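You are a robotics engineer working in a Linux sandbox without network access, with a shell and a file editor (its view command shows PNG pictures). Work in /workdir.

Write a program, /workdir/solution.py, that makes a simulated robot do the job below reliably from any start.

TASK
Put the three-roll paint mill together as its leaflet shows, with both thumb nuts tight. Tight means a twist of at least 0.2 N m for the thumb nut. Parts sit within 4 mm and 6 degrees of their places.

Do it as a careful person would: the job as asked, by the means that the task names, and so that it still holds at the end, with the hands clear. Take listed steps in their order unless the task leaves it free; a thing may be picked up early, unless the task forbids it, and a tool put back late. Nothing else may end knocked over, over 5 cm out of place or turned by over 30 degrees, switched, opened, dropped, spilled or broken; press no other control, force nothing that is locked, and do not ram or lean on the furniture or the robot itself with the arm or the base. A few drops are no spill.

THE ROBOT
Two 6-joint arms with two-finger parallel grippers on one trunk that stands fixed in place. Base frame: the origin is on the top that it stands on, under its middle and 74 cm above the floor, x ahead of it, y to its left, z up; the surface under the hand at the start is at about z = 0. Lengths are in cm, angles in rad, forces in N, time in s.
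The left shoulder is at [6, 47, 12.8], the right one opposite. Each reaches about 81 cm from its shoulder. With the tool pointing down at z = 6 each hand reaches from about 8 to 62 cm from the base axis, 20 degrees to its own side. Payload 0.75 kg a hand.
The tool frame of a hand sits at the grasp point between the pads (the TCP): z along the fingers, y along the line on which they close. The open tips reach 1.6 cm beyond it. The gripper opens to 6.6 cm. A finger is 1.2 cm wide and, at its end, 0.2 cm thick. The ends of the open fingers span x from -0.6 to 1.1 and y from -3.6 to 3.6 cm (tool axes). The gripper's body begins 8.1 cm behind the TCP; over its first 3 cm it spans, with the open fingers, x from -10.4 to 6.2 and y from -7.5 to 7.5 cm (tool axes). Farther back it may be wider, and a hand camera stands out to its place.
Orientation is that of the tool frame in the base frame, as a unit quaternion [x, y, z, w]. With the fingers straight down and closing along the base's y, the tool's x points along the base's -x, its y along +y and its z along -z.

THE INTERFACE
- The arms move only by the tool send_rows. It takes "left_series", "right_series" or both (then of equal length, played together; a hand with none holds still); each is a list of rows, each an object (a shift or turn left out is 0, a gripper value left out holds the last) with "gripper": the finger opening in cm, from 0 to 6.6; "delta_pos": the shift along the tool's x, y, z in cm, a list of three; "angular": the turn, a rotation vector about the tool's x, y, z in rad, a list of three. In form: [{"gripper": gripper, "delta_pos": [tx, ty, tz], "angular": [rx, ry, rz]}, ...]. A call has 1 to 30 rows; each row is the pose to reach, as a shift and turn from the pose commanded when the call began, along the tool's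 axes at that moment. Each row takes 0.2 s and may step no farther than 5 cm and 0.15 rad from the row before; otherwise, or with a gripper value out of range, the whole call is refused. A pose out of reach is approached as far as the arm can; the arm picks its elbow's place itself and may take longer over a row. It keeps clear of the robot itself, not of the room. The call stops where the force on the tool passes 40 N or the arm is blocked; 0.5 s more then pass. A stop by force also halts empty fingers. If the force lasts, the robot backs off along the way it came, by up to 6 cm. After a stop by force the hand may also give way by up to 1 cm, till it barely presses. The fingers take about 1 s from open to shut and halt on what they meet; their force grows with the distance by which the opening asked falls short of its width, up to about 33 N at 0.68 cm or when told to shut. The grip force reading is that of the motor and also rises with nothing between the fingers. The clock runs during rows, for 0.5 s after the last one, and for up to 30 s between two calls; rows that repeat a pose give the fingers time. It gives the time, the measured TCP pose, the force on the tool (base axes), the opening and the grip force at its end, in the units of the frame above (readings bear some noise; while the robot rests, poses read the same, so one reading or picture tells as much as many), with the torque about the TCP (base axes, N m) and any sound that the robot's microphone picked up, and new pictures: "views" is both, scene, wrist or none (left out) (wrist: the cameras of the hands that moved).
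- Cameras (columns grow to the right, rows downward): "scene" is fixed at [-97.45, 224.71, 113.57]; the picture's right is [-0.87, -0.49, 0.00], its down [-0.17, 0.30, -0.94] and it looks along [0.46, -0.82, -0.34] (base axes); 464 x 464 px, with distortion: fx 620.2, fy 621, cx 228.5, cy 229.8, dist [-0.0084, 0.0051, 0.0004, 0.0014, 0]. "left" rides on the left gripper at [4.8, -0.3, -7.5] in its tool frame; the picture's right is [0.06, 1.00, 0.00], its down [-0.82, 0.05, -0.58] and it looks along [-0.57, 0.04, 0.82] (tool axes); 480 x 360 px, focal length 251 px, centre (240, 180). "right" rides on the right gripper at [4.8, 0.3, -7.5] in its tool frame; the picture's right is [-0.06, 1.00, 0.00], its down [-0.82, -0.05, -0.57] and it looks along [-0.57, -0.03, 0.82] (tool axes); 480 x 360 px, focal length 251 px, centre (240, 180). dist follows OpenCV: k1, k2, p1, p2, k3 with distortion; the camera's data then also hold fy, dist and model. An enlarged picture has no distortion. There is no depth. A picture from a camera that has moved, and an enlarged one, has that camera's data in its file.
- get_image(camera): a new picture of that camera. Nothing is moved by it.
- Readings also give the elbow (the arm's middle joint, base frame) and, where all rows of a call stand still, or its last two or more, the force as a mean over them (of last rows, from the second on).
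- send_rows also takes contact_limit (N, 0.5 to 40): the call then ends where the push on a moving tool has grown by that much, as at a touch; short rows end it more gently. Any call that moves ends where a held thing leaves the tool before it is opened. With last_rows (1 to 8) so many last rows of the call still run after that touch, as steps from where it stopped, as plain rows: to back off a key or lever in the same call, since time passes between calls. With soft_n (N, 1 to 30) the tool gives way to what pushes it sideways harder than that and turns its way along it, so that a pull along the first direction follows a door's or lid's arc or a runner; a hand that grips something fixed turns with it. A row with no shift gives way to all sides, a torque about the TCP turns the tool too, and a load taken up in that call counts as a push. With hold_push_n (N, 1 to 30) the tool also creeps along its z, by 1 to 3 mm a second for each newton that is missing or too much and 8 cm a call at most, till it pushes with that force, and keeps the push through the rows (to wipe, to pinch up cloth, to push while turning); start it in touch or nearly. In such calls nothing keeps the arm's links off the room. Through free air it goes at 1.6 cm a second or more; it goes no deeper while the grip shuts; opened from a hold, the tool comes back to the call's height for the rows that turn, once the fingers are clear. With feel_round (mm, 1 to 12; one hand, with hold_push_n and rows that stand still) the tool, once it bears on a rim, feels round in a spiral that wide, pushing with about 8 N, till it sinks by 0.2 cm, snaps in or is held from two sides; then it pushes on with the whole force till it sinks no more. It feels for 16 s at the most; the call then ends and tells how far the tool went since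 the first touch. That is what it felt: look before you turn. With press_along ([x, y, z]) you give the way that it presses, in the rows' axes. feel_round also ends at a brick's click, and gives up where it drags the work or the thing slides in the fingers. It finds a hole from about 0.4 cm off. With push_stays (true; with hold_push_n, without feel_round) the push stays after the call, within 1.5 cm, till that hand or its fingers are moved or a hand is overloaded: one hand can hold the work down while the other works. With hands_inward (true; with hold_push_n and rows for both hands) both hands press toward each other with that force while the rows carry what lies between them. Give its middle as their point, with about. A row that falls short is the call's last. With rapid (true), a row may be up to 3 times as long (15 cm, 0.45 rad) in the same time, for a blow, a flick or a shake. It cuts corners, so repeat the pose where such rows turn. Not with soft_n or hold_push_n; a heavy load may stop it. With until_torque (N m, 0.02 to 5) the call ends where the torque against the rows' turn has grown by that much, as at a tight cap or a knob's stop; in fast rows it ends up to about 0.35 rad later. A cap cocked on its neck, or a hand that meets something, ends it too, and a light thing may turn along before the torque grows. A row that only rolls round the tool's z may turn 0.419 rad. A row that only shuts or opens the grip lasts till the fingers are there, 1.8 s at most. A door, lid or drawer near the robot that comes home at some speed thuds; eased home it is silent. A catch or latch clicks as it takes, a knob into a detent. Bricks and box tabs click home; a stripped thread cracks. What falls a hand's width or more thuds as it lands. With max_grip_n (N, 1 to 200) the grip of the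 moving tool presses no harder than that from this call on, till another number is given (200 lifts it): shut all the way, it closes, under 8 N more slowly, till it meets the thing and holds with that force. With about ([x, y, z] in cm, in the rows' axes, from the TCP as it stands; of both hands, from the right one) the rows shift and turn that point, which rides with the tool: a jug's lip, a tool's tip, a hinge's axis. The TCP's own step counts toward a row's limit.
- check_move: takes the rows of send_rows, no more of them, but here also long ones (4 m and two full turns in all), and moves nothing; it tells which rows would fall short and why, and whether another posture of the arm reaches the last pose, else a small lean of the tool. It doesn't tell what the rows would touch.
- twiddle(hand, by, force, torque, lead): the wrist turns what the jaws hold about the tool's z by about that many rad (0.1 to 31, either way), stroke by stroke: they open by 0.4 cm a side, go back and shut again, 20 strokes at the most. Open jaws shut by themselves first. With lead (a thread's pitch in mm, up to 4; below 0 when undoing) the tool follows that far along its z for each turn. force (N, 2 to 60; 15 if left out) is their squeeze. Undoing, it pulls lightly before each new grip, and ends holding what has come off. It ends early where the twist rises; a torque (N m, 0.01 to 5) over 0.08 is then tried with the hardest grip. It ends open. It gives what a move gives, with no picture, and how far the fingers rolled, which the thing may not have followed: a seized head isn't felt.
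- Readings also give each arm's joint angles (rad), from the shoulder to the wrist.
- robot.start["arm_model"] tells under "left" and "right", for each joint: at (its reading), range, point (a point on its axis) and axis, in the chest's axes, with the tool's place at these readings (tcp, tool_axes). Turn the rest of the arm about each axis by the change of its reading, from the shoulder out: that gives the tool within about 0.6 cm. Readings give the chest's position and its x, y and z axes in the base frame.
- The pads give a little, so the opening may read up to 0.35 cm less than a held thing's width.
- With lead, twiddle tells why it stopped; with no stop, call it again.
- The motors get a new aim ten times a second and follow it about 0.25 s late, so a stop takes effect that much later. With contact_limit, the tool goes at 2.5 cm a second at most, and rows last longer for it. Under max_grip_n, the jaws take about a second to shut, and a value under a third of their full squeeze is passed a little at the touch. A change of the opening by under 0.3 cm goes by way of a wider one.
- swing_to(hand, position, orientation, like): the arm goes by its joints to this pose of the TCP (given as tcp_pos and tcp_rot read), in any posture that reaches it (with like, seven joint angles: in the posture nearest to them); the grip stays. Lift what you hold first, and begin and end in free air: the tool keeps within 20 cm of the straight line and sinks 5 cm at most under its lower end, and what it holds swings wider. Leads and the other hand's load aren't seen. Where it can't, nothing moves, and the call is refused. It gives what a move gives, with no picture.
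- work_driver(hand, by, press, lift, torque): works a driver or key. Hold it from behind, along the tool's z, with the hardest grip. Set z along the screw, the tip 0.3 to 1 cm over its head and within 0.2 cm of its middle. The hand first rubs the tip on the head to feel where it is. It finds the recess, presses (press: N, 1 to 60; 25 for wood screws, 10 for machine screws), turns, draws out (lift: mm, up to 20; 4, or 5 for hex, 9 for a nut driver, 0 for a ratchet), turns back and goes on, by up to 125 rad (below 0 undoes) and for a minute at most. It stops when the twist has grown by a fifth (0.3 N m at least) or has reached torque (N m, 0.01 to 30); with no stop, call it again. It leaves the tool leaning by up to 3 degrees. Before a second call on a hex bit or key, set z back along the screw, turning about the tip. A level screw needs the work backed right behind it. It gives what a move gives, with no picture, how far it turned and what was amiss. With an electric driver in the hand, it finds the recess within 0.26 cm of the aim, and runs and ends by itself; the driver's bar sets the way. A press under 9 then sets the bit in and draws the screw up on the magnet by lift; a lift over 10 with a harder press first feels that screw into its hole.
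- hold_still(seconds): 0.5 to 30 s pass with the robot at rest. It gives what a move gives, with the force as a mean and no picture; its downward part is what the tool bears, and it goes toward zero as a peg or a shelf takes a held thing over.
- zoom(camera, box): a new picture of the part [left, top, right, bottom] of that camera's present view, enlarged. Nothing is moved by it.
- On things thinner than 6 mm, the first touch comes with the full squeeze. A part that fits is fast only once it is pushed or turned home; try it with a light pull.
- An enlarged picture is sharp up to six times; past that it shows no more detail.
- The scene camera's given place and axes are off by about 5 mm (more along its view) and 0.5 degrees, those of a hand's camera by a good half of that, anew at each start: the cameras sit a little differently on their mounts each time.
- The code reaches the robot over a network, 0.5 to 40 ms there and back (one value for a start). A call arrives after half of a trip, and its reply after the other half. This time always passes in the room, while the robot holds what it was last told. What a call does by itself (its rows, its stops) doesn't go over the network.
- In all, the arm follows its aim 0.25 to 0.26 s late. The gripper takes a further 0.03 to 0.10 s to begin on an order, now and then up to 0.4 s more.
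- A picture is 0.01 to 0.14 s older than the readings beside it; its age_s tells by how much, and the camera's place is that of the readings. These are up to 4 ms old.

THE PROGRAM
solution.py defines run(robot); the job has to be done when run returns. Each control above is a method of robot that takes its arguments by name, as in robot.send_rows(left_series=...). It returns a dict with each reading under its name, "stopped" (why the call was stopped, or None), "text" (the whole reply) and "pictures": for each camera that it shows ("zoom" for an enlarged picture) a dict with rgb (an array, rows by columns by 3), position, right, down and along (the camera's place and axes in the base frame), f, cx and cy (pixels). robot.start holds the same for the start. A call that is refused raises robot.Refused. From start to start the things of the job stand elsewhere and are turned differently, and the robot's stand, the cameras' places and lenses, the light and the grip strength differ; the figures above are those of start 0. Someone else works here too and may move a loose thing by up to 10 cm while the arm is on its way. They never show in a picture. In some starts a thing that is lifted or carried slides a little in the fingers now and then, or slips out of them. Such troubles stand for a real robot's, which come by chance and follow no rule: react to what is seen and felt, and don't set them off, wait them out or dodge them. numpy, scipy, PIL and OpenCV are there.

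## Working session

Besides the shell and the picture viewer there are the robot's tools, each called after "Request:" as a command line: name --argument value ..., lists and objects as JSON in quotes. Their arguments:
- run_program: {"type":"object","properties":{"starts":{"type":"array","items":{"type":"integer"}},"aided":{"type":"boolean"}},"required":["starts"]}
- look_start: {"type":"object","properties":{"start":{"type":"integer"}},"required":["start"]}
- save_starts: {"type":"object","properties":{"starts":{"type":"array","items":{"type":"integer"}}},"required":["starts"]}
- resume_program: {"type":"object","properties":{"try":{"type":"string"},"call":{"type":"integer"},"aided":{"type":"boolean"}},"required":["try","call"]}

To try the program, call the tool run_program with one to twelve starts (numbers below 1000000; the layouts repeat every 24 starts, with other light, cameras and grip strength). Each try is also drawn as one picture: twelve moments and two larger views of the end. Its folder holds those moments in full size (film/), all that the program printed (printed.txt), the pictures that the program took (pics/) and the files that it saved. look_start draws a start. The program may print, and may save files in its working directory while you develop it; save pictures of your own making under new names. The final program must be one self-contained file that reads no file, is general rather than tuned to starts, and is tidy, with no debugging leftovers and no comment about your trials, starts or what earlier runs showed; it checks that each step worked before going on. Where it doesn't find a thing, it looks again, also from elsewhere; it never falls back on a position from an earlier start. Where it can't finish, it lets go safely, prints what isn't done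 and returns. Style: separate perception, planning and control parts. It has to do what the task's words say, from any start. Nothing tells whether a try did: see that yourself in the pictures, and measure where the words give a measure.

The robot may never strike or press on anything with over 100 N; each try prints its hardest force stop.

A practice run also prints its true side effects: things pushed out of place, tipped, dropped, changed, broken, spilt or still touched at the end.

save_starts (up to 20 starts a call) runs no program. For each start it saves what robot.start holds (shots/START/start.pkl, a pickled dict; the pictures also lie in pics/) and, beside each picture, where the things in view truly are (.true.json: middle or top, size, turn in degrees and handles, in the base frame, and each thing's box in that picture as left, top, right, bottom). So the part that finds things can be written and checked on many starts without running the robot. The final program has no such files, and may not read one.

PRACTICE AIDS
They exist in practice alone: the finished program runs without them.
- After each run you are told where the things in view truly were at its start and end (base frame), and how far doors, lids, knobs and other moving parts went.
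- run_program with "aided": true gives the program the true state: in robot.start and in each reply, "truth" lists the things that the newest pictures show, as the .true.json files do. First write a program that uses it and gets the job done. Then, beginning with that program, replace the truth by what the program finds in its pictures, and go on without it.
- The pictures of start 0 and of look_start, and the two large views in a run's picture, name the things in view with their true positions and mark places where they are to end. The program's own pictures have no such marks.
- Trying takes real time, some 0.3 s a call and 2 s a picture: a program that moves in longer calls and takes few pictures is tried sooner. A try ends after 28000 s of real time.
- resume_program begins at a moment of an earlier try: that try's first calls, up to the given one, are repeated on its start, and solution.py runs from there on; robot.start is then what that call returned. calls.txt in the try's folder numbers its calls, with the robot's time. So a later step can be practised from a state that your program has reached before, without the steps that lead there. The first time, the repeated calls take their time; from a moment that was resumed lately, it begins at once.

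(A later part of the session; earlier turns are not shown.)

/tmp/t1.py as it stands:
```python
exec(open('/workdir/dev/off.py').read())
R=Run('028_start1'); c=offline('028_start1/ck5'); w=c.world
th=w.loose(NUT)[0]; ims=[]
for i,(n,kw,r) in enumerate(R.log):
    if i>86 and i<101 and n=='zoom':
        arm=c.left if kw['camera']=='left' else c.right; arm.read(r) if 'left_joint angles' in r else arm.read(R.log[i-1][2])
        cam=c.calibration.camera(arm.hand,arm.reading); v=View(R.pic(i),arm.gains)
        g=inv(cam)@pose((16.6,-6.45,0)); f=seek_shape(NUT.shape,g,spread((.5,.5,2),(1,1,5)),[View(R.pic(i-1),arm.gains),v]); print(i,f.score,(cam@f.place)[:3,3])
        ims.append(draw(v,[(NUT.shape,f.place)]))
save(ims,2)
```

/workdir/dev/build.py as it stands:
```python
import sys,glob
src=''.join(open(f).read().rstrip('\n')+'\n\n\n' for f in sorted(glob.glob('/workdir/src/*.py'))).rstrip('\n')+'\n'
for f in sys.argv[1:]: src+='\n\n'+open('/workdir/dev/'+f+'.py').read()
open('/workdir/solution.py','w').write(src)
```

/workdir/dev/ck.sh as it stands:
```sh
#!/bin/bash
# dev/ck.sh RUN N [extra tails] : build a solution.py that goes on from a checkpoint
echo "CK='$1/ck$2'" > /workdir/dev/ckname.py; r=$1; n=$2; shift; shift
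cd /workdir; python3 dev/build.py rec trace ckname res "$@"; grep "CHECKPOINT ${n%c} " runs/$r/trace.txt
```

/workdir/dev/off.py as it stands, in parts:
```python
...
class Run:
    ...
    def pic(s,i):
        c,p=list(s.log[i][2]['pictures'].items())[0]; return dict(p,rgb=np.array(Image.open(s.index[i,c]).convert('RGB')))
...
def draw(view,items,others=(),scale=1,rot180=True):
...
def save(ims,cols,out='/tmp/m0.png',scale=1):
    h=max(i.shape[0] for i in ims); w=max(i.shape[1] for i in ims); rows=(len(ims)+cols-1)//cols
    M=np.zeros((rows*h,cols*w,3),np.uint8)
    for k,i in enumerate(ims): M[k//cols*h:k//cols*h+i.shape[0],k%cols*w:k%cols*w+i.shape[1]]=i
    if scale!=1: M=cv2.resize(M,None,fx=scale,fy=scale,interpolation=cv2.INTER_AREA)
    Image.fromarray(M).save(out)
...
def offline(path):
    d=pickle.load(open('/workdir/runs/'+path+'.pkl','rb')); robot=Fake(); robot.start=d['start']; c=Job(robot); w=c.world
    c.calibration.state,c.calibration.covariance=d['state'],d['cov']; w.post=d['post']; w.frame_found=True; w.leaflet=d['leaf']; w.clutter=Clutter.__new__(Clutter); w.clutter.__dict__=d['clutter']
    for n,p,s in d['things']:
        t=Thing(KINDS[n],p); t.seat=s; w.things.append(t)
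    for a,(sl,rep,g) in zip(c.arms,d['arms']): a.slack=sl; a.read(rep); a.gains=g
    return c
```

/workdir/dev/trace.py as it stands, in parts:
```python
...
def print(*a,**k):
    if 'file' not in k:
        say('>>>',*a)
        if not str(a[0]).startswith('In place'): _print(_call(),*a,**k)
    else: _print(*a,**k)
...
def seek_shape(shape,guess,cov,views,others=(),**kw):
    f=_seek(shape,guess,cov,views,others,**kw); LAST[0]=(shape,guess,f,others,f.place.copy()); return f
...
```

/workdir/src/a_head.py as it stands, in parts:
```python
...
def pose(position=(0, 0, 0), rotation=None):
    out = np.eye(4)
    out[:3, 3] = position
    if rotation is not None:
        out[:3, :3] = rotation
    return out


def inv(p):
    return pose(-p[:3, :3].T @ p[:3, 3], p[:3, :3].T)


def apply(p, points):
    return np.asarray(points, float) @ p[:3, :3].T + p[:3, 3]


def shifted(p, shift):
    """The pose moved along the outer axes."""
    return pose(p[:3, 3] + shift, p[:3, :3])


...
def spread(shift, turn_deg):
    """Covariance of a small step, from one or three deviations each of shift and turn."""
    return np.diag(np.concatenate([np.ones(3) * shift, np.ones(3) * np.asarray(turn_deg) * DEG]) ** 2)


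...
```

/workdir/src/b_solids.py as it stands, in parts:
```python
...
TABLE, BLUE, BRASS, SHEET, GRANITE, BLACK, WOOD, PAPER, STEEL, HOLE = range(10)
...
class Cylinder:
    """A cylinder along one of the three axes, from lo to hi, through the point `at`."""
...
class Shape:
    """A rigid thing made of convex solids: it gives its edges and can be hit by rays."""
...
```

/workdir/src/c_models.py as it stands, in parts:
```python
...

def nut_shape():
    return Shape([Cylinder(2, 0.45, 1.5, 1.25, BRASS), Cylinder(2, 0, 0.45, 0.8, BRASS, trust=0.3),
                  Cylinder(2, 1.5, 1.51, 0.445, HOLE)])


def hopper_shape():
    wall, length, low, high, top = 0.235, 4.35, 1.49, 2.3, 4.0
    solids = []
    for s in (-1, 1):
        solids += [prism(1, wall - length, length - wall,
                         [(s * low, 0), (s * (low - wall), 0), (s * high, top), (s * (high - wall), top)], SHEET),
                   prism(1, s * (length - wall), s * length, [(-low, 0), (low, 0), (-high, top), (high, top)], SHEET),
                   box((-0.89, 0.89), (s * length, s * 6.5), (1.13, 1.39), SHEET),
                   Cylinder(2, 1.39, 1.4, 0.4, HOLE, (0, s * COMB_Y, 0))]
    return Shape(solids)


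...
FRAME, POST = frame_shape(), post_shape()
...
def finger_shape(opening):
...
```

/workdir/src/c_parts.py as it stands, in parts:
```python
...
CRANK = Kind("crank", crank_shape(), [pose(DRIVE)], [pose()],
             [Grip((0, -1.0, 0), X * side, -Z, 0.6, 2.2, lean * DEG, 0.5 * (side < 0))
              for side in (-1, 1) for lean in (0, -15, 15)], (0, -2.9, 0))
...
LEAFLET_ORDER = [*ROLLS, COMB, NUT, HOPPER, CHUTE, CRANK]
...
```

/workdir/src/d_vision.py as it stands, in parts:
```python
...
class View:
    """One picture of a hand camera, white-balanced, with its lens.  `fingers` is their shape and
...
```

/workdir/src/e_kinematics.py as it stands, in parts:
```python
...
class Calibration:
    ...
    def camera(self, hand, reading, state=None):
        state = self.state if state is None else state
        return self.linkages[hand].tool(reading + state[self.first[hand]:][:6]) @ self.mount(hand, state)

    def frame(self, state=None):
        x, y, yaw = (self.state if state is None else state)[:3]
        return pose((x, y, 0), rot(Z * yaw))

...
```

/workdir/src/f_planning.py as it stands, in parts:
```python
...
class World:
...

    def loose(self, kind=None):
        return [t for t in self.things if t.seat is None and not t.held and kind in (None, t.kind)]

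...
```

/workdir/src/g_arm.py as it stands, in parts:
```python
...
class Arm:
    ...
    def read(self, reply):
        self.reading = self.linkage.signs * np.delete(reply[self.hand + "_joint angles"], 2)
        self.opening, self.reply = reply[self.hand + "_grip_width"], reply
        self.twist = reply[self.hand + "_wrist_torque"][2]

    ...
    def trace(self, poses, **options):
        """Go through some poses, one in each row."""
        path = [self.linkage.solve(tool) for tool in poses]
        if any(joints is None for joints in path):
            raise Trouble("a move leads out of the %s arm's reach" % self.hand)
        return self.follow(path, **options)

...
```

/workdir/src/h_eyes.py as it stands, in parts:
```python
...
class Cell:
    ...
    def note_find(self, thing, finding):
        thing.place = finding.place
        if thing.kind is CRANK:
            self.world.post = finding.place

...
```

View /tmp/m0.png

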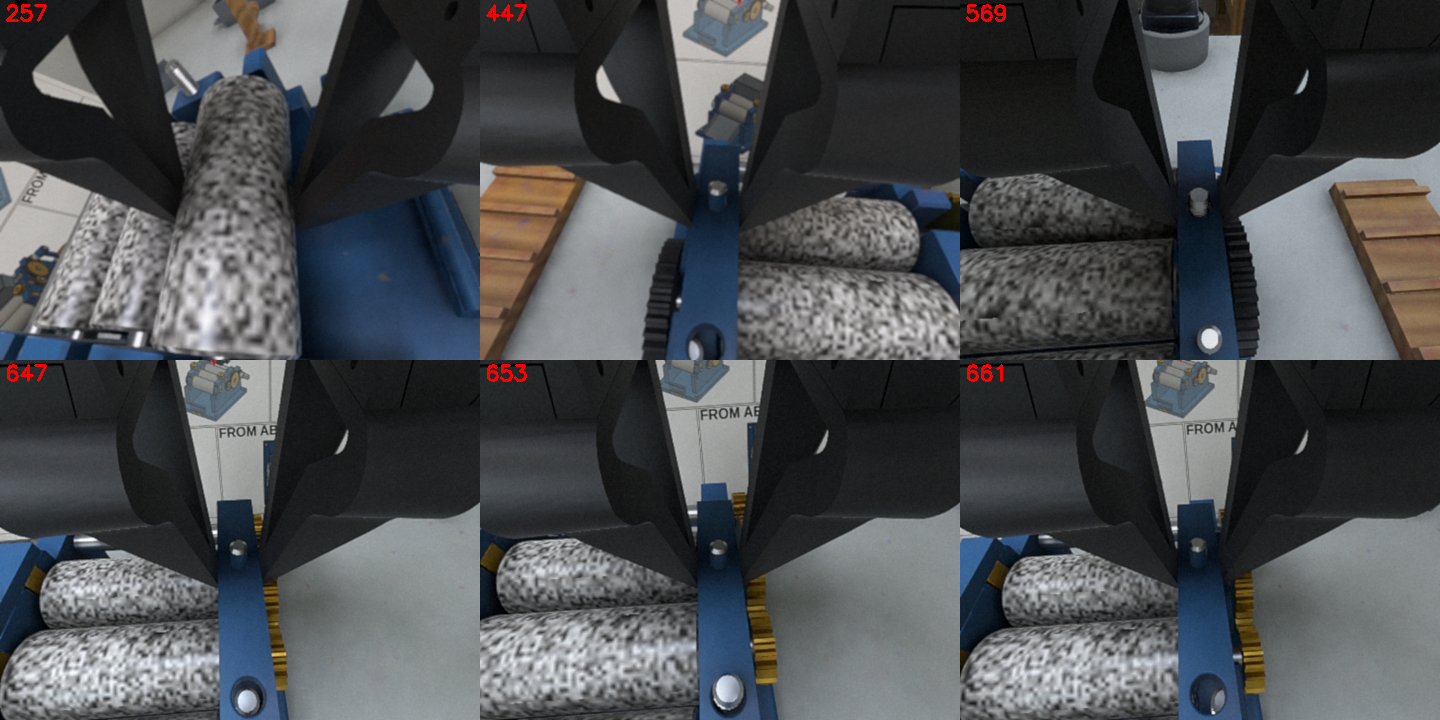

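```bash
cd /workdir; cat >> dev/off.py <<'E'
def armat(R,c,i):
    hand=R.log[i][1]['camera']; arm=c.left if hand=='left' else c.right
    while hand+'_joint angles' not in R.log[i][2]: i-=1
    arm.read(R.log[i][2]); return arm
E
sed -i "s/arm=c.left if kw.*$/arm=armat(R,c,i)/" /tmp/t1.py; python3 /tmp/t1.py; python3 -c "
from PIL import Image; print(Image.open('/tmp/m0.png').size)"
```

```text
89 0.5971802134117067 [16.75 -6.09 -1.47]
92 0.6042664712036606 [16.3  -6.37 -1.46]
97 0.591941452260496 [16.7  -6.05 -1.45]
100 0.6023962081054173 [16.3  -6.32 -1.41]
(960, 720)
```

View /tmp/m0.png

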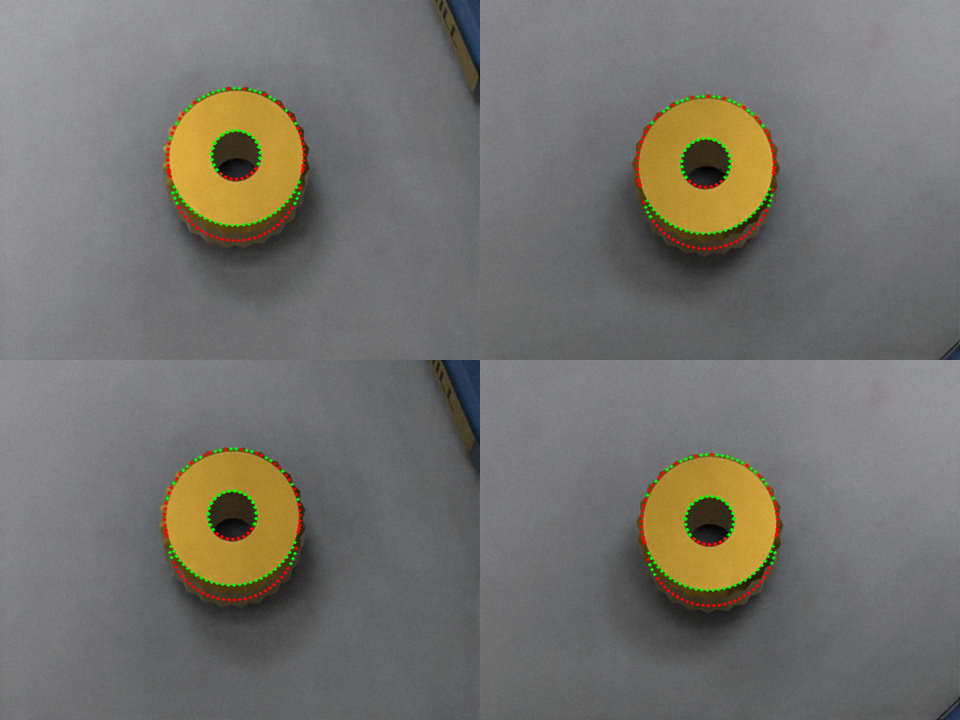

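```bash
cd /workdir; cat > /tmp/t1.py <<'E'
exec(open('/workdir/dev/off.py').read())
R=Run('028_start1'); c=offline('028_start1/ck5'); w=c.world
def mk(r,rk,z0,z1,h):
    return Shape([Cylinder(2, 0.45, 1.5, r, BRASS), Cylinder(2, z0, z1, rk, BRASS, trust=0.4), Cylinder(2, 0, 0.45, 0.8, BRASS, trust=0.3), Cylinder(2, 1.5, 1.51, h, HOLE)])
for P in [(1.17,1.25,.55,1.35,.42),(1.17,1.27,.45,1.3,.42),(1.18,1.25,.45,1.3,.42),(1.16,1.24,.5,1.25,.42)]:
  S=mk(*P); ims=[]; out=[]
  for i,(n,kw,r) in enumerate(R.log):
    if i>86 and i<101 and n=='zoom':
        arm=armat(R,c,i)
        cam=c.calibration.camera(arm.hand,arm.reading); v=View(R.pic(i),arm.gains)
        g=inv(cam)@pose((16.6,-6.45,0)); f=seek_shape(S,g,spread((.5,.5,2),(1,1,5)),[View(R.pic(i-1),arm.gains),v]); out.append((round(f.score,2),round((cam@f.place)[2,3],2)))
        ims.append(draw(v,[(S,f.place)],scale=2)[130:560,250:700])
  print(P,np.array(out).T.tolist())
save(ims[:2],2)
E
python3 /tmp/t1.py; grep -n "class Cylinder" -A32 src/b_solids.py | head -60
```

```text
(1.17, 1.25, 0.55, 1.35, 0.42) [[0.76, 0.77, 0.76, 0.77], [-0.18, -0.18, -0.15, -0.16]]
(1.17, 1.27, 0.45, 1.3, 0.42) [[0.75, 0.76, 0.75, 0.75], [-0.22, -0.24, -0.21, -0.21]]
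(1.18, 1.25, 0.45, 1.3, 0.42) [[0.68, 0.7, 0.69, 0.71], [-0.21, -0.21, -0.18, -0.18]]
(1.16, 1.24, 0.5, 1.25, 0.42) [[0.71, 0.72, 0.71, 0.73], [0.06, 0.02, 0.08, 0.02]]
28:class Cylinder:
29-    """A cylinder along one of the three axes, from lo to hi, through the point `at`."""
30-
31-    def __init__(self, axis, lo, hi, radius, material, at=(0, 0, 0), trust=1.0):
32-        self.axis, self.radius, self.material, self.trust = np.eye(3)[axis], radius, material, trust
33-        self.base = np.array(at, float)
34-        self.base[axis], self.length = min(lo, hi), abs(hi - lo)
35-        self.across = np.eye(3)[[(axis + 1) % 3, (axis + 2) % 3]]
36-        self.corners = np.vstack([p for p, _ in self.outline(16)])
37-        outward = unit(self.corners[:16] - self.base)
38-        normals = np.vstack([outward, -self.axis, self.axis])
39-        self.planes = np.column_stack([normals, -(normals @ self.base) - np.r_[[radius] * 16, 0, self.length]])
40-
41-    def outline(self, count=None):
42-        count = count or max(12, int(2 * np.pi * self.radius / EDGE_STEP))
43-        a = np.arange(count) * 2 * np.pi / count
44-        out = np.column_stack([np.cos(a), np.sin(a)]) @ self.across
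45-        return [(self.base + end * self.axis + self.radius * out, np.cross(self.axis, out))
46-                for end in (0, self.length)]
47-
48-    def contour(self, eye):
49-        """The two lines along which an eye at that place sees the side end."""
50-        out = eye - self.base
51-        out = out - (out @ self.axis) * self.axis
52-        cosine = self.radius / (np.linalg.norm(out) + 1e-9)
53-        if cosine >= 1 or self.length < 2 * EDGE_STEP:
54-            return []
55-        out = unit(out)
56-        side = np.sqrt(1 - cosine ** 2) * np.cross(self.axis, out)
57-        feet = [self.base + self.radius * (cosine * out + sign * side) for sign in (-1, 1)]
58-        return [line_points(foot, foot + self.length * self.axis) for foot in feet]
59-
60-
```

View /tmp/m0.png

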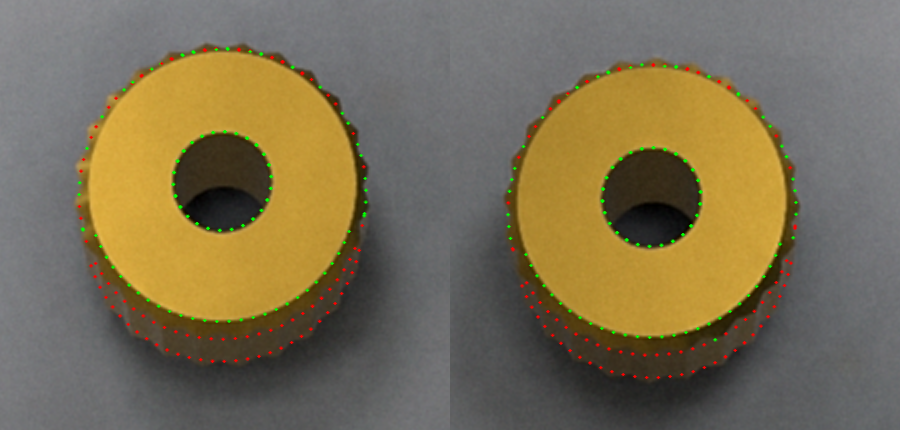

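```bash
cd /workdir; python3 - <<'E'
p='src/c_models.py'; s=open(p).read()
a=s.index("def nut_shape"); b=s.index("def hopper_shape")
s=s[:a]+'''def nut_shape():
    return Shape([Cylinder(2, 0.5, 1.5, 1.16, BRASS), Cylinder(2, 0.5, 1.33, 1.25, BRASS, trust=0.4),
                  Cylinder(2, 0, 0.5, 0.8, BRASS, trust=0.3), Cylinder(2, 1.5, 1.51, 0.425, HOLE)])


'''+s[b:]
open(p,'w').write(s)
p='src/h_eyes.py'; s=open(p).read()
s=s.replace('''        thing.place = finding.place
        if thing.kind is CRANK:''','''        thing.place = self.world.grounded(thing.kind, finding.place)
        if thing.kind is CRANK:''')
open(p,'w').write(s)
p='src/f_planning.py'; s=open(p).read()
s=s.replace('''    def loose(self, kind=None):''','''    def grounded(self, kind, place):
        """A part's pose, raised if it would be sunk in the bench or in the frame's foot."""
        points = apply(inv(self.calibration.frame()) @ place, kind.points)
        foot = FRAME.solids[0].corners
        over_foot = ((points > foot.min(0) + 0.5) & (points < foot.max(0) - 0.5))[:, :2].all(1)
        return shifted(place, max(0, (over_foot * foot[:, 2].max() - points[:, 2]).max()) * Z)

    def loose(self, kind=None):''')
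open(p,'w').write(s)
E
dev/ck.sh 028_start1 5
```

```text
664 CHECKPOINT 5 call 664
```

Request:
resume_program --try "028_start1" --call 664 --aided true

```text
start 1: the program ran to its end; ended at 2516 s after 873 calls; force stops 0; side effects: none; picture: runs/029_start1/film.png
truly, at the start (base frame, cm): two-gear roll middle [34.9, 17.5, 3.4], turned -90.0 degrees; brass-gear roll middle [19.3, 17.3, 2.3], turned -128.0 degrees; black-gear roll middle [42.1, 17.8, 3.4], turned -90.0 degrees; bearing comb middle [20.3, -22.7, 1.9], turned 158.0 degrees; bearing comb middle [16.7, 4.8, 1.9], turned 65.0 degrees; steel hopper middle [35.7, -43.5, 2.0], turned 171.0 degrees; steel apron chute middle [53.7, -36.2, 0.9], turned 120.0 degrees; roll mill crank middle [33.4, -34.0, 5.1], turned 90.0 degrees; thumb nut middle [22.0, -37.4, 0.8], turned 43.0 degrees; thumb nut middle [17.1, -6.7, 0.8], turned -86.0 degrees; leaflet middle [57.7, -3.4, 13.3], turned -88.0 degrees; piston middle [32.4, 32.5, 4.1], turned -90.0 degrees; palm knob middle [23.9, 34.0, 1.2], turned 90.0 degrees; steel barrel middle [33.4, 40.5, 3.1], turned -90.0 degrees; brass screw cap middle [24.4, 41.0, 0.8], turned 90.0 degrees
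truly, at the end (base frame, cm): two-gear roll middle [33.4, -4.0, 7.3], turned -90.0 degrees; brass-gear roll middle [37.5, -4.5, 7.3], turned -90.0 degrees; black-gear roll middle [29.3, -3.3, 7.3], turned -90.0 degrees; bearing comb middle [33.4, 1.7, 9.8], turned -90.0 degrees; bearing comb middle [33.5, -9.5, 9.8], turned -90.0 degrees; steel hopper middle [35.6, -3.9, 11.5], turned -90.0 degrees; steel apron chute middle [23.4, -4.0, 4.9], turned -90.0 degrees; roll mill crank middle [14.4, -21.2, 1.0], turned 153.0 degrees; thumb nut middle [31.4, -9.6, 11.3], turned -53.0 degrees; thumb nut middle [31.3, 1.6, 11.3], turned -3.0 degrees; steel barrel middle [33.4, 40.5, 3.1], turned -90.0 degrees; brass screw cap middle [24.4, 41.0, 0.8], turned 90.0 degrees; piston middle [32.4, 32.5, 4.1], turned -90.0 degrees; palm knob middle [23.9, 34.0, 1.2], turned 90.0 degrees; leaflet middle [59.7, 53.0, 13.3], turned -90.0 degrees
1086 Trouble: the crank does not go into its place
1110 Trouble: the crank is not where it was
1217 Trouble: no crank is to be seen
1323 Trouble: no crank is to be seen
1429 Trouble: no crank is to be seen
1535 Trouble: no crank is to be seen
1537 Traceback (most recent call last):
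  File "solution.py", line 2076, in run
    try: f(Recorder(robot))
         ~^^^^^^^^^^^^^^^^^
  File "solution.py", line 2166, in run
    c=restore(robot,CK); c.finish()
                         ~~~~~~~~^^
  File "solution.py", line 2036, in finish
    self.persist(self.mount, kind, seat)
    ~~~~~~~~~~~~^^^^^^^^^^^^^^^^^^^^^^^^
  File "solution.py", line 2021, in persist
    return step(*arguments)
  File "solution.py", line 2100, in g
    r=f(self,*a,**k)
  File "solution.py", line 1987, in mount
    thing = self.pick_part(kind, seat)
  File "solution.py", line 1969, in pick_part
    raise Trouble("no %s is to be seen" % kind.name)
<run_path>.Trouble: no crank is to be seen

1537 cpu 55
```

```bash
cd /workdir; grep -v "^1[2-9].. " runs/029_start1/trace.txt | head -210 | cut -c1-140
```

```text
664 CHECKPOINT 5 call 664
664 CHECKPOINT 5 call 664
670   refind thumb nut True m0.79 [16.64 -6.57  0.76] y-90 moved 0.7 true [17.1, -6.7, 0.8] y-86 t0
670 TAKE thumb nut left slant 0 at [0.  0.  0.3] open 4.5600000000000005 cost 0.4 out [[0.0, 0.0, 5.0]]
676    measure s0.68 n180 d[-0.04  0.11 -0.18] [ 0.4 -0.  -0. ] a0.98 [16.6  -6.46  0.58] y-90 true [17.1, -6.7, 0.8] y-86 t0
682    measure s0.63 n201 d[-0.   -0.01  0.03] [0.2 0.3 0.1] a0.99 [16.6  -6.48  0.61] y-89 true [17.1, -6.7, 0.8] y-86 t0
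692    held s0.68 n77 d[-0.01  0.02 -0.01] [-0.3 -0.3  0. ] w 2.44 [16.45 -6.19  4.9 ] y-89 true [17.0, -6.4, 5.1] y-86 t1
692  SEAT short 0.0
694    held s0.74 n79 d[ 0.05  0.01 -0.15] [-0.1  0.6  0. ] w 2.44 [31.16  1.85 20.82] y-149 true [31.7, 2.0, 20.9] y-146 t2
694    frame True s0.63 n312 d[-0.05 -0.16  0.07] [-0.1 -0.3 -0. ]
699    held s0.86 n79 d[-0.02 -0.01  0.04] [-0.1  0.4 -0. ] w 2.44 [30.78  1.74 12.72] y-150 true [31.2, 1.6, 12.9] y-146 t1
699    frame True s0.52 n296 d[ 0.09  0.11 -0.05] [-0.   0.1  0.3]
703    held s0.84 n79 d[-0.01 -0.    0.02] [ 0.  -0.2 -0. ] w 2.44 [30.8   1.88 13.36] y0 true [31.3, 1.9, 13.4] y3 t2
703    frame True s0.58 n265 d[ 0.09 -0.11  0.07] [-0.1 -0.3  0. ]
707    stroke h0.8 q6 -2.62 [-0.01 -0.23  0.86] w 2.26 T -0.09 [5.8, -10.6, 0.9]
708    stroke h0.2 q6 -2.62 [ 0.02 -0.29  0.87] w 2.26 T 0.01 [3.8, -9.0, 4.6]
711    stroke h0.4 q6 2.62 [ 0.16 -0.13  0.7 ] w 2.26 T 0.11 [-3.5, 5.4, 0.2]
721    stroke h0.7 q6 2.21 [ 0.19 -0.03  0.6 ] w 2.42 T 0.1 [4.8, -8.8, -0.6]
729    stroke h0.7 q6 2.22 [ 0.07 -0.03  0.63] w 2.29 T 0.09 [6.3, -10.6, 0.0]
737    stroke h0.7 q6 2.22 [-0.11 -0.02  0.63] w 2.26 T 0.09 [5.1, -7.1, 0.4]
745    stroke h0.7 q6 2.22 [0.08 0.03 0.52] w 2.28 T 0.08 [8.7, -11.6, 0.8]
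753    stroke h0.7 q6 2.22 [ 0.06 -0.03  0.68] w 2.28 T 0.06 [9.9, -13.8, 2.3]
761    stroke h0.7 q6 2.21 [ 0.13 -0.02  0.6 ] w 2.28 T 0.11 [8.5, -11.8, -0.6]
768    STOP stopped in row 18 (left hand): the torque grew by the amount asked; the commanded pose is now the measured one [-0.8, 1.3, 0.8]
768    stroke h0.7 q6 1.75 [0.12 0.02 0.64] w 2.29 T -0.18 [-0.8, 1.3, 0.8]
772   tightness 0.45
778    frame True s0.63 n304 d[-0.17  0.01 -0.15] [ 0.2  0.1 -0.2]
780    measure s0.64 n171 d[-0.01 -0.01  0.21] [0.6 0.5 0. ] a1.00 [30.83  1.69 11.35] y-150 true [31.3, 1.6, 11.3] y-4 t0
780    misfit left 0.21 across 0.01 angle 0.8
780 >>> In place: thumb nut
780 CHECKPOINT 6 call 780
788   refind thumb nut True m0.78 [ 20.83 -37.28   0.76] y-89 moved 0.2 true [22.0, -37.4, 0.8] y43 t0
788 TAKE thumb nut right slant 0 at [0.  0.  0.3] open 4.5600000000000005 cost 0.4 out [[0.0, 0.0, 5.0]]
792    measure s0.69 n179 d[ 0.06  0.04 -0.01] [-0.1  0.1  0. ] a0.99 [ 20.88 -37.24   0.75] y-89 true [22.0, -37.4, 0.8] y43 t0
795    measure s0.64 n206 d[ 0.08 -0.04  0.03] [0. 0. 0.] a0.99 [ 20.96 -37.28   0.77] y-89 true [22.0, -37.4, 0.8] y43 t0
801    held s0.79 n78 d[-0.02 -0.03 -0.03] [ 1.1 -0.   0. ] w 2.44 [ 20.75 -37.3    5.82] y-89 true [21.9, -37.5, 5.8] y43 t0
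801  SEAT short 0.0
804    held s0.77 n78 d[ 0.   -0.01 -0.07] [ 0.3 -0.1  0. ] w 2.44 [30.76 -9.52 20.45] y59 true [31.3, -9.5, 20.5] y-168 t1
804    frame True s0.72 n341 d[-0.01 -0.03 -0.06] [-0.1  0.  -0. ]
809    held s0.84 n77 d[ 0.   -0.   -0.01] [ 0.6 -0.  -0. ] w 2.44 [30.73 -9.73 12.66] y59 true [31.3, -9.6, 12.7] y-168 t1
809    frame True s0.67 n369 d[ 0.07 -0.05 -0.01] [-0. -0. -0.]
814    held s0.91 n77 d[-0.    0.    0.04] [-0.8  0.   0. ] w 2.44 [30.56 -9.54 13.24] y-153 true [31.1, -9.6, 13.2] y-21 t2
814    frame True s0.71 n102 d[-0.02  0.07 -0.02] [-0.1 -0.1  0.1]
819    stroke h0.8 q6 -2.62 [ 0.03 -0.04  1.01] w 2.42 T 0.02 [-1.9, -3.9, 4.4]
820    stroke h0.2 q6 -2.62 [ 0.03 -0.04  0.98] w 2.42 T 0.02 [-0.4, -2.2, 14.9]
823    stroke h0.4 q6 2.62 [ 0.09 -0.12  0.84] w 2.42 T 0.11 [-3.5, -6.0, 4.8]
833    stroke h0.7 q6 2.21 [0.03 0.05 0.61] w 2.4 T 0.06 [4.1, 6.7, 1.5]
841    stroke h0.7 q6 2.21 [ 0.07 -0.04  0.64] w 2.28 T 0.06 [5.6, 7.4, -0.9]
849    stroke h0.7 q6 2.22 [ 0.1  -0.16  0.51] w 2.26 T 0.09 [3.8, 2.8, 0.4]
857    stroke h0.7 q6 2.21 [ 0.13 -0.12  0.7 ] w 2.26 T 0.06 [1.6, 3.0, 1.1]
865    stroke h0.7 q6 2.22 [0.07 0.   0.52] w 2.28 T 0.06 [6.4, 9.7, -0.2]
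873    stroke h0.7 q6 2.22 [ 0.06 -0.15  0.67] w 2.26 T 0.07 [4.6, 4.2, 0.2]
880    STOP stopped in row 16 (right hand): the torque grew by the amount asked; the commanded pose is now the measured on [-0.2, 0.8, 1.3]
880    stroke h0.7 q6 1.51 [ 0.18 -0.1   0.72] w 2.28 T -0.18 [-0.2, 0.8, 1.3]
884   tightness 0.40
890    frame True s0.70 n288 d[ 0.02  0.01 -0.04] [ 0.  0. -0.]
892    measure s0.70 n164 d[-0.01  0.01  0.16] [ 0.1  0.  -0. ] a0.98 [30.73 -9.59 11.29] y59 true [31.4, -9.6, 11.3] y-53 t0
892    misfit left 0.16 across 0.01 angle 0.1
892 >>> In place: thumb nut
892 CHECKPOINT 7 call 892
898   refind hopper True m0.50 [ 34.46 -43.35   2.02] y-9 moved 0.1 true [35.7, -43.5, 2.0] y171 t0
898 TAKE hopper right slant 0 at [0.  1.5 3.1] open 6.6 cost 0.0 out [[0.0, 0.0, 5.0]]
901    measure s0.72 n1051 d[-0.06  0.02 -0.04] [ 0.1 -0.  -0.1] a0.58 [ 34.43 -43.4    1.98] y-9 true [35.7, -43.5, 2.0] y171 t0
904    measure s0.73 n1088 d[-0.05 -0.03  0.04] [-0.1  0.  -0.1] a0.54 [ 34.45 -43.45   2.02] y-9 true [35.7, -43.5, 2.0] y171 t0
911    held s0.85 n460 d[-0.03 -0.    0.04] [ 0.   0.1 -1. ] w 4.39 [ 34.12 -43.5    7.06] y-10 true [35.4, -43.5, 7.0] y171 t0
911  SEAT short 0.0
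914    held s0.81 n454 d[ 0.   -0.01 -0.01] [0.  0.4 0.2] w 4.39 [35.48 -4.07 20.85] y89 true [36.0, -4.0, 20.8] y-90 t2
914    frame True s0.75 n145 d[-0.   -0.02  0.18] [ 0.  -0.2  0.1]
918    held s0.82 n463 d[ 0.   -0.01  0.02] [-0.3  0.   0.1] w 4.39 [35.02 -4.13 13.21] y89 true [35.5, -4.0, 13.4] y-90 t0
918    frame True s0.74 n163 d[ 0.07 -0.08 -0.  ] [ 0.   0.  -0.2]
926     push [0.  0.  1.3] -> [0.09 0.01 1.14] [6.0, 10.7, 1.5]
927     push [0.   0.   0.24] -> [0.01 0.   0.35] [2.4, 1.9, -2.8]
928     push [ 0.    0.   -0.55] -> [0.02 0.06 0.04] [3.7, 4.4, 11.9]
929    held s0.83 n431 d[0.02 0.02 0.01] [ 0.4 -0.4  0.1] w 4.39 [35.13 -3.92 11.3 ] y89 true [35.6, -3.9, 11.5] y-90 t0
929    misfit left 0.06 across 0.07 angle 0.3
935    frame True s0.72 n236 d[-0.04 -0.01 -0.11] [-0.1  0.1  0.1]
937    measure s0.83 n937 d[-0.02 -0.07  0.09] [-0.4  0.1  0.1] a0.32 [35.11 -3.91 11.33] y89 true [35.6, -3.9, 11.5] y-90 t0
937    misfit left 0.09 across 0.07 angle 0.4
937 >>> In place: hopper
937 CHECKPOINT 8 call 937
943   refind apron chute True m0.65 [ 52.7  -36.51   1.  ] y119 moved 0.4 true [53.7, -36.2, 0.9] y120 t0
943 TAKE apron chute right slant 1 at [-3.8   4.36  0.2 ] open 2.2800000000000002 cost 0.0 out [[0.0, 0.0, 8.0]]
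946    measure s0.61 n770 d[-0.03  0.27  0.  ] [-1.  -0.4 -0.4] a0.81 [ 52.86 -36.72   1.  ] y118 true [53.7, -36.2, 0.9] y120 t0
952    measure s0.64 n787 d[ 0.04 -0.05  0.04] [0.1 0.1 0.1] a0.72 [ 52.81 -36.7    1.04] y118 true [53.7, -36.2, 0.9] y120 t0
961    held s0.66 n231 d[-0.07  0.02 -0.09] [ 1.3 -0.1  0.1] w 0.21 [ 52.57 -36.63   8.35] y118 true [53.6, -36.4, 8.3] y120 t1
961  SEAT short 0.0
964    held s0.64 n221 d[-0.25 -0.01  0.18] [-1.3 -1.3  0.1] w 0.21 [22.64 -4.   15.46] y-89 true [23.2, -4.1, 15.6] y-91 t32
964    frame True s0.79 n83 d[ 0.11 -0.15 -0.01] [-0.1 -0.  -0.2]
969    held s0.89 n213 d[ 0.22 -0.01 -0.07] [-0.6  0.3 -0.1] w 0.21 [22.91 -3.85  8.22] y-90 true [23.4, -4.1, 8.3] y-90 t29
969    frame True s0.62 n131 d[ 0.1   0.05 -0.04] [-0.1  0.1 -0.1]
976     push [0.   0.   2.47] -> [ 0.21 -0.03  2.33] [0.0, 1.3, 1.5]
977     push [0.   0.   1.43] -> [-0.09  0.05  1.34] [0.7, 1.9, 2.4]
978     push [0.   0.   0.44] -> [ 0.14 -0.03  0.36] [-0.8, -0.3, 1.7]
979     push [ 0.    0.   -0.54] -> [ 0.11  0.07 -0.11] [-1.4, -1.0, 6.7]
980    held s0.62 n187 d[0.02 0.   0.16] [-0.6 -0.1  0.1] w 0.23 [22.93 -3.77  4.83] y-90 true [23.5, -3.9, 4.9] y-90 t30
980    misfit left 0.04 across 0.11 angle 0.9
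987    frame True s0.63 n144 d[-0.13  0.09 -0.03] [ 0. -0. -0.]
989    measure s0.73 n691 d[ 0.03 -0.05  0.08] [-0.3 -1.2  0.1] a0.78 [22.84 -3.91  4.87] y-90 true [23.4, -4.0, 4.9] y-90 t30
989    misfit left 0.08 across 0.06 angle 1.2
989 >>> In place: apron chute
989 CHECKPOINT 9 call 989
995   refind crank True m0.45 [ 32.34 -33.66   5.03] y89 moved 0.2 true [33.4, -34.0, 5.1] y90 t90
995 TAKE crank right slant 0 at [ 0.  -1.  -0.6] open 4.2 cost 0.7 out [[-0.0, -2.9, -0.0], [-0.0, -2.9, 5.0]]
999    measure s0.58 n152 d[ 0.02 -0.23  0.01] [ 0.1  0.2 -0.1] a0.80 [ 32.35 -33.89   5.03] y89 true [33.4, -34.0, 5.1] y90 t90
1002    measure s0.57 n144 d[-0.04  0.06  0.08] [ 0.2  0.1 -0.1] a0.76 [ 32.32 -33.83   5.11] y89 true [33.4, -34.0, 5.1] y90 t90
1009    held s0.73 n70 d[ 0.03 -0.13 -0.11] [-0.1 -0.7 -0. ] w 2.08 [ 31.89 -36.9   10.  ] y89 true [33.0, -36.9, 10.1] y125 t90
1009  SEAT short 0.0
1012    held s0.78 n69 d[ 0.   -0.02 -0.04] [ 0.  -0.2 -0. ] w 2.08 [ 41.   -19.6   13.26] y89 true [41.8, -19.4, 13.4] y-81 t89
1012    frame False s0.88 n21 d[-0.08  0.04 -0.1 ] [-0.   0.1  0.1]
1017    held s0.74 n70 d[ 0.01  0.   -0.  ] [ 0.1 -0.2  0. ] w 2.08 [ 40.68 -19.48   5.24] y89 true [41.5, -19.4, 5.3] y-160 t90
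1017    frame True s0.72 n54 d[-0.17 -0.11 -0.56] [-0.5  0.5  0.1]
1023     push [-0.02 -1.96  0.  ] -> [ 0.05 -2.24 -0.07] [-5.9, -8.0, 0.0]
1024     push [-0.01 -1.33  0.  ] -> [ 0.36 -2.26 -0.08] [-6.6, -11.2, -0.6]
1026     rub [-0.01 -1.26  0.  ] -> [ 0.77 -2.17 -0.1 ] [7.2, 1.6, -1.4]
1028     rub [-0.01 -1.06  0.  ] -> [ 0.88 -2.18 -0.12] [9.4, 2.0, -1.4]
1030     rub [-0.01 -0.97  0.  ] -> [-0.03 -0.94 -0.95] [9.0, 8.3, -7.9]
1031     push [-0.02 -0.04 -0.95] -> [ 0.02 -0.16 -1.05] [-6.6, -6.9, -2.1]
1032     push [-0.01  0.74 -0.95] -> [ 0.21 -0.12 -1.12] [-8.0, -13.4, 0.9]
1034     rub [-0.01  0.89 -0.95] -> [ 0.37  0.71 -1.15] [8.4, 4.9, -3.7]
1035    held s0.00 n0 d[-0.  0.  0.] [0. 0. 0.] w 2.08 [ 41.09 -14.56   4.  ] y88 true [41.4, -14.7, 3.5] y-137 t84
1035    misfit left -0.69 across 1.19 angle 0.9
1037    held s0.44 n51 d[-0.    0.03 -0.02] [-1.6  0.   0.1] w 2.08 [ 41.17 -18.04   3.87] y88 true [41.5, -18.2, 3.4] y-137 t84
1037    frame True s0.65 n137 d[0.04 0.08 0.48] [ 0.7 -0.3 -0.2]
1039     push [-0.02 -2.07  0.  ] -> [-0.24 -2.19  0.02] [-6.1, -6.6, -2.5]
1040     push [-0.01 -1.3   0.  ] -> [-0.01 -2.16  0.02] [-7.1, -11.1, -1.8]
1042     rub [-0.01 -1.16  0.  ] -> [ 0.67 -2.2  -0.12] [9.3, 1.2, -3.1]
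1044     rub [-0.01 -1.1   0.  ] -> [ 0.72 -2.22  0.06] [8.2, 0.5, -1.3]
1046     rub [-0.01 -1.01  0.  ] -> [ 0.26 -1.95 -0.35] [6.1, 1.1, -2.4]
1047     push [ 0.27 -1.05 -0.35] -> [ 0.26 -1.96 -0.41] [-9.4, -11.7, 0.1]
1049     rub [ 0.27 -0.96 -0.35] -> [ 0.18 -1.82 -0.74] [5.0, 0.0, -2.1]
1051     rub [ 0.28 -0.72 -0.35] -> [ 0.18 -1.81 -0.68] [2.5, -1.9, -0.4]
1053     rub [ 0.28 -0.61 -0.35] -> [ 0.18 -1.63 -0.79] [1.4, -1.7, -2.0]
1055     rub [ 0.28 -0.33 -0.35] -> [ 0.19 -1.   -1.17] [7.2, 3.8, -6.2]
1056     push [ 0.2  -0.1  -1.17] -> [ 0.17 -1.03 -1.24] [-6.3, -8.9, 0.3]
1058     rub [ 0.2  -0.03 -1.17] -> [ 0.12 -0.89 -1.37] [1.7, -1.3, 0.7]
1060     rub [ 0.21  0.21 -1.17] -> [ 0.15 -0.84 -1.39] [2.3, -2.0, 1.3]
1062     rub [ 0.21  0.36 -1.17] -> [ 0.13 -0.86 -1.45] [1.8, -1.4, 0.9]
1064     rub [ 0.21  0.44 -1.17] -> [ 0.2  -0.79 -1.49] [1.9, -2.1, 1.8]
1065    held s0.01 n13 d[ 0. -0.  0.] [ 0. -0. -0.] w 1.93 [ 40.82 -16.13   3.68] y88 true [40.9, -14.4, 3.8] y108 t143
1065    misfit left 0.88 across 1.46 angle 2.1
1067    held s0.17 n48 d[ 0.   -0.01  0.  ] [ 0.3 -0.  -0. ] w 1.93 [ 40.97 -18.28   3.68] y88 true [41.1, -16.6, 3.8] y108 t143
1067    frame True s0.68 n130 d[ 0.11 -0.01  0.04] [-0.  -0.2 -0. ]
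1069     push [-0.02 -2.01  0.  ] -> [ 0.05 -2.67 -0.16] [-6.0, -9.4, -4.2]
1071     rub [-0.02 -1.67  0.  ] -> [ 0.3  -2.35 -0.28] [8.9, 4.7, -4.6]
1072     push [ 0.3  -1.45 -0.28] -> [ 0.36 -2.22 -0.42] [-5.8, -8.0, -3.3]
1074     rub [ 0.31 -1.22 -0.28] -> [ 0.74 -1.97 -0.6 ] [9.0, 3.8, -3.1]
1075     push [ 0.75 -1.07 -0.6 ] -> [ 0.79 -1.93 -0.58] [-8.1, -11.9, -0.9]
1077     rub [ 0.75 -0.93 -0.6 ] -> [ 0.76 -1.95 -0.63] [4.3, -1.2, -0.4]
1079     rub [ 0.75 -0.85 -0.6 ] -> [ 0.84 -1.96 -0.62] [3.5, -2.1, 0.4]
1081     rub [ 0.76 -0.75 -0.6 ] -> [ 0.8  -1.99 -0.65] [2.2, -3.0, 1.1]
1083     rub [ 0.76 -0.69 -0.6 ] -> [ 0.81 -1.91 -0.59] [1.5, -3.4, 0.9]
1084    held s0.15 n51 d[-0.    0.03 -0.01] [0.  0.1 0. ] w 1.93 [ 41.44 -17.24   4.58] y89 true [41.6, -15.8, 4.7] y108 t139
1084    misfit left 1.98 across 0.94 angle 1.9
1086    held s0.07 n63 d[-0.    0.11 -0.03] [ 1. -0. -0.] w 1.93 [ 41.5  -18.26   4.79] y89 true [41.7, -16.8, 4.9] y108 t139
1086    frame True s0.73 n130 d[0.02 0.01 0.04] [-0.  -0.1  0. ]
1086 >>> Trouble: the crank does not go into its place
1088  SET DOWN [ 10.   -19.66   5.2 ]
1091    held s0.09 n57 d[ 0.01 -0.46  0.21] [-0.3 -0.  -0. ] w 1.91 [ 10.47 -21.73   8.62] y89 true [10.8, -21.2, 8.9] y106 t125
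1102   refind crank False m0.00 [ 10.26 -21.06   3.16] y89 moved 0.0 true [14.4, -21.2, 1.0] y153 t86
1106   refind crank False m0.00 [ 10.26 -21.06   3.16] y89 moved 0.0 true [14.4, -21.2, 1.0] y153 t86
1110   refind crank False m0.00 [ 10.26 -21.06   3.16] y89 moved 0.0 true [14.4, -21.2, 1.0] y153 t86
1110 >>> Trouble: the crank is not where it was
1149 SURVEY [] [32.83 -3.95 -0.01]
1184 SURVEY [] [32.83 -3.95 -0.01]
  File "solution.py", line 2076, in run
    try: f(Recorder(robot))
         ~^^^^^^^^^^^^^^^^^
  File "solution.py", line 2166, in run
    c=restore(robot,CK); c.finish()
                         ~~~~~~~~^^
  File "solution.py", line 2036, in finish
    self.persist(self.mount, kind, seat)
    ~~~~~~~~~~~~^^^^^^^^^^^^^^^^^^^^^^^^
  File "solution.py", line 2021, in persist
    return step(*arguments)
  File "solution.py", line 2100, in g
    r=f(self,*a,**k)
  File "solution.py", line 1987, in mount
    thing = self.pick_part(kind, seat)
  File "solution.py", line 1969, in pick_part
    raise Trouble("no %s is to be seen" % kind.name)
<run_path>.Trouble: no crank is to be seen
```

```bash
cd /workdir; cat >> dev/off.py <<'E'
def fits(R,calls,tags=None,cols=3,base=0,scale=1):
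    ims=[]; shapes={k.name:k.shape for k in LEAFLET_ORDER}; shapes.update(frame=FRAME,post=POST)
    for c in calls:
        for i,t,n in R.notes:
            if t=='fit' and i+base==c and (tags is None or n['tag2'] in tags):
                v=View(R.pic(n['call']),n['gains'],(finger_shape(round(n['opening'],1)),inv(n['mount'])))
                im=draw(v,[(shapes[n['shape']],n['place'])],[(shapes[a],p) for a,p in n['others']],scale=scale); cv2.putText(im,'%d %s'%(c,n['tag2']),(5,20),0,0.7,(255,255,0),2); ims.append(im)
    save(ims,cols)
E
cat > /tmp/f.py <<'E'
exec(open('/workdir/dev/off.py').read())
R=Run(sys.argv[1]); base=int(open(R.dir+'/trace.txt').read().split()[0]) if 'SURVEY' not in open(R.dir+'/trace.txt').readline() else 0
fits(R,[int(a) for a in sys.argv[3:]],None if sys.argv[2]=='-' else sys.argv[2].split(','),base=base)
E
python3 /tmp/f.py 029_start1 - 1012 1017 1037
```

```text
(no output)
```

View /tmp/m0.png

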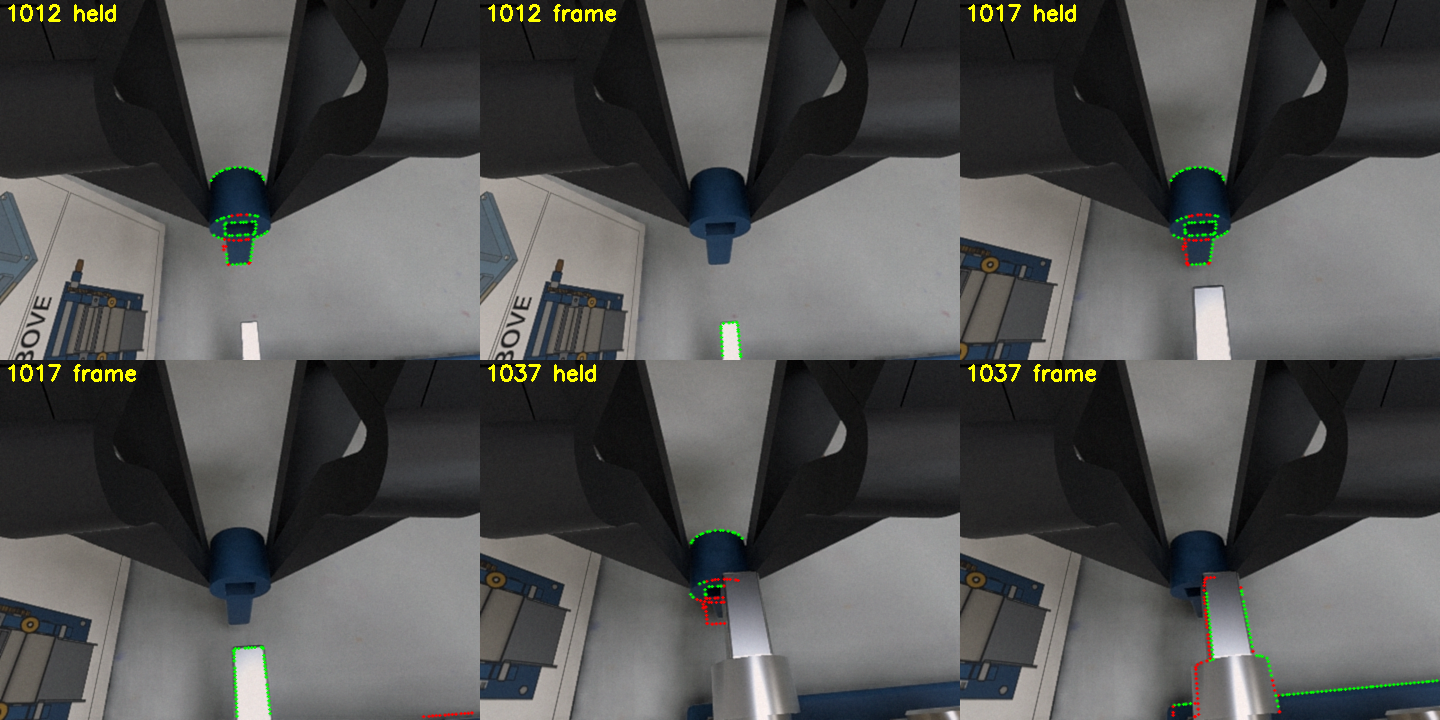

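```bash
cd /workdir; cat > /tmp/t1.py <<'E'
exec(open('/workdir/dev/off.py').read())
R=Run('029_start1'); shapes={k.name:k.shape for k in LEAFLET_ORDER}; shapes.update(frame=FRAME,post=POST); ims=[]
for i,t,n in R.notes:
    if t=='fit' and n['tag2']=='frame' and i+664 in (1017,1037,1067,1086):
        v=View(R.pic(n['call']),n['gains'],(finger_shape(round(n['opening'],1)),inv(n['mount'])))
        im=draw(v,[(FRAME,n['place'])],[],scale=3); ims.append(im[560:,560:1000])
save(ims,4)
E
python3 /tmp/t1.py
```

```text
(no output)
```

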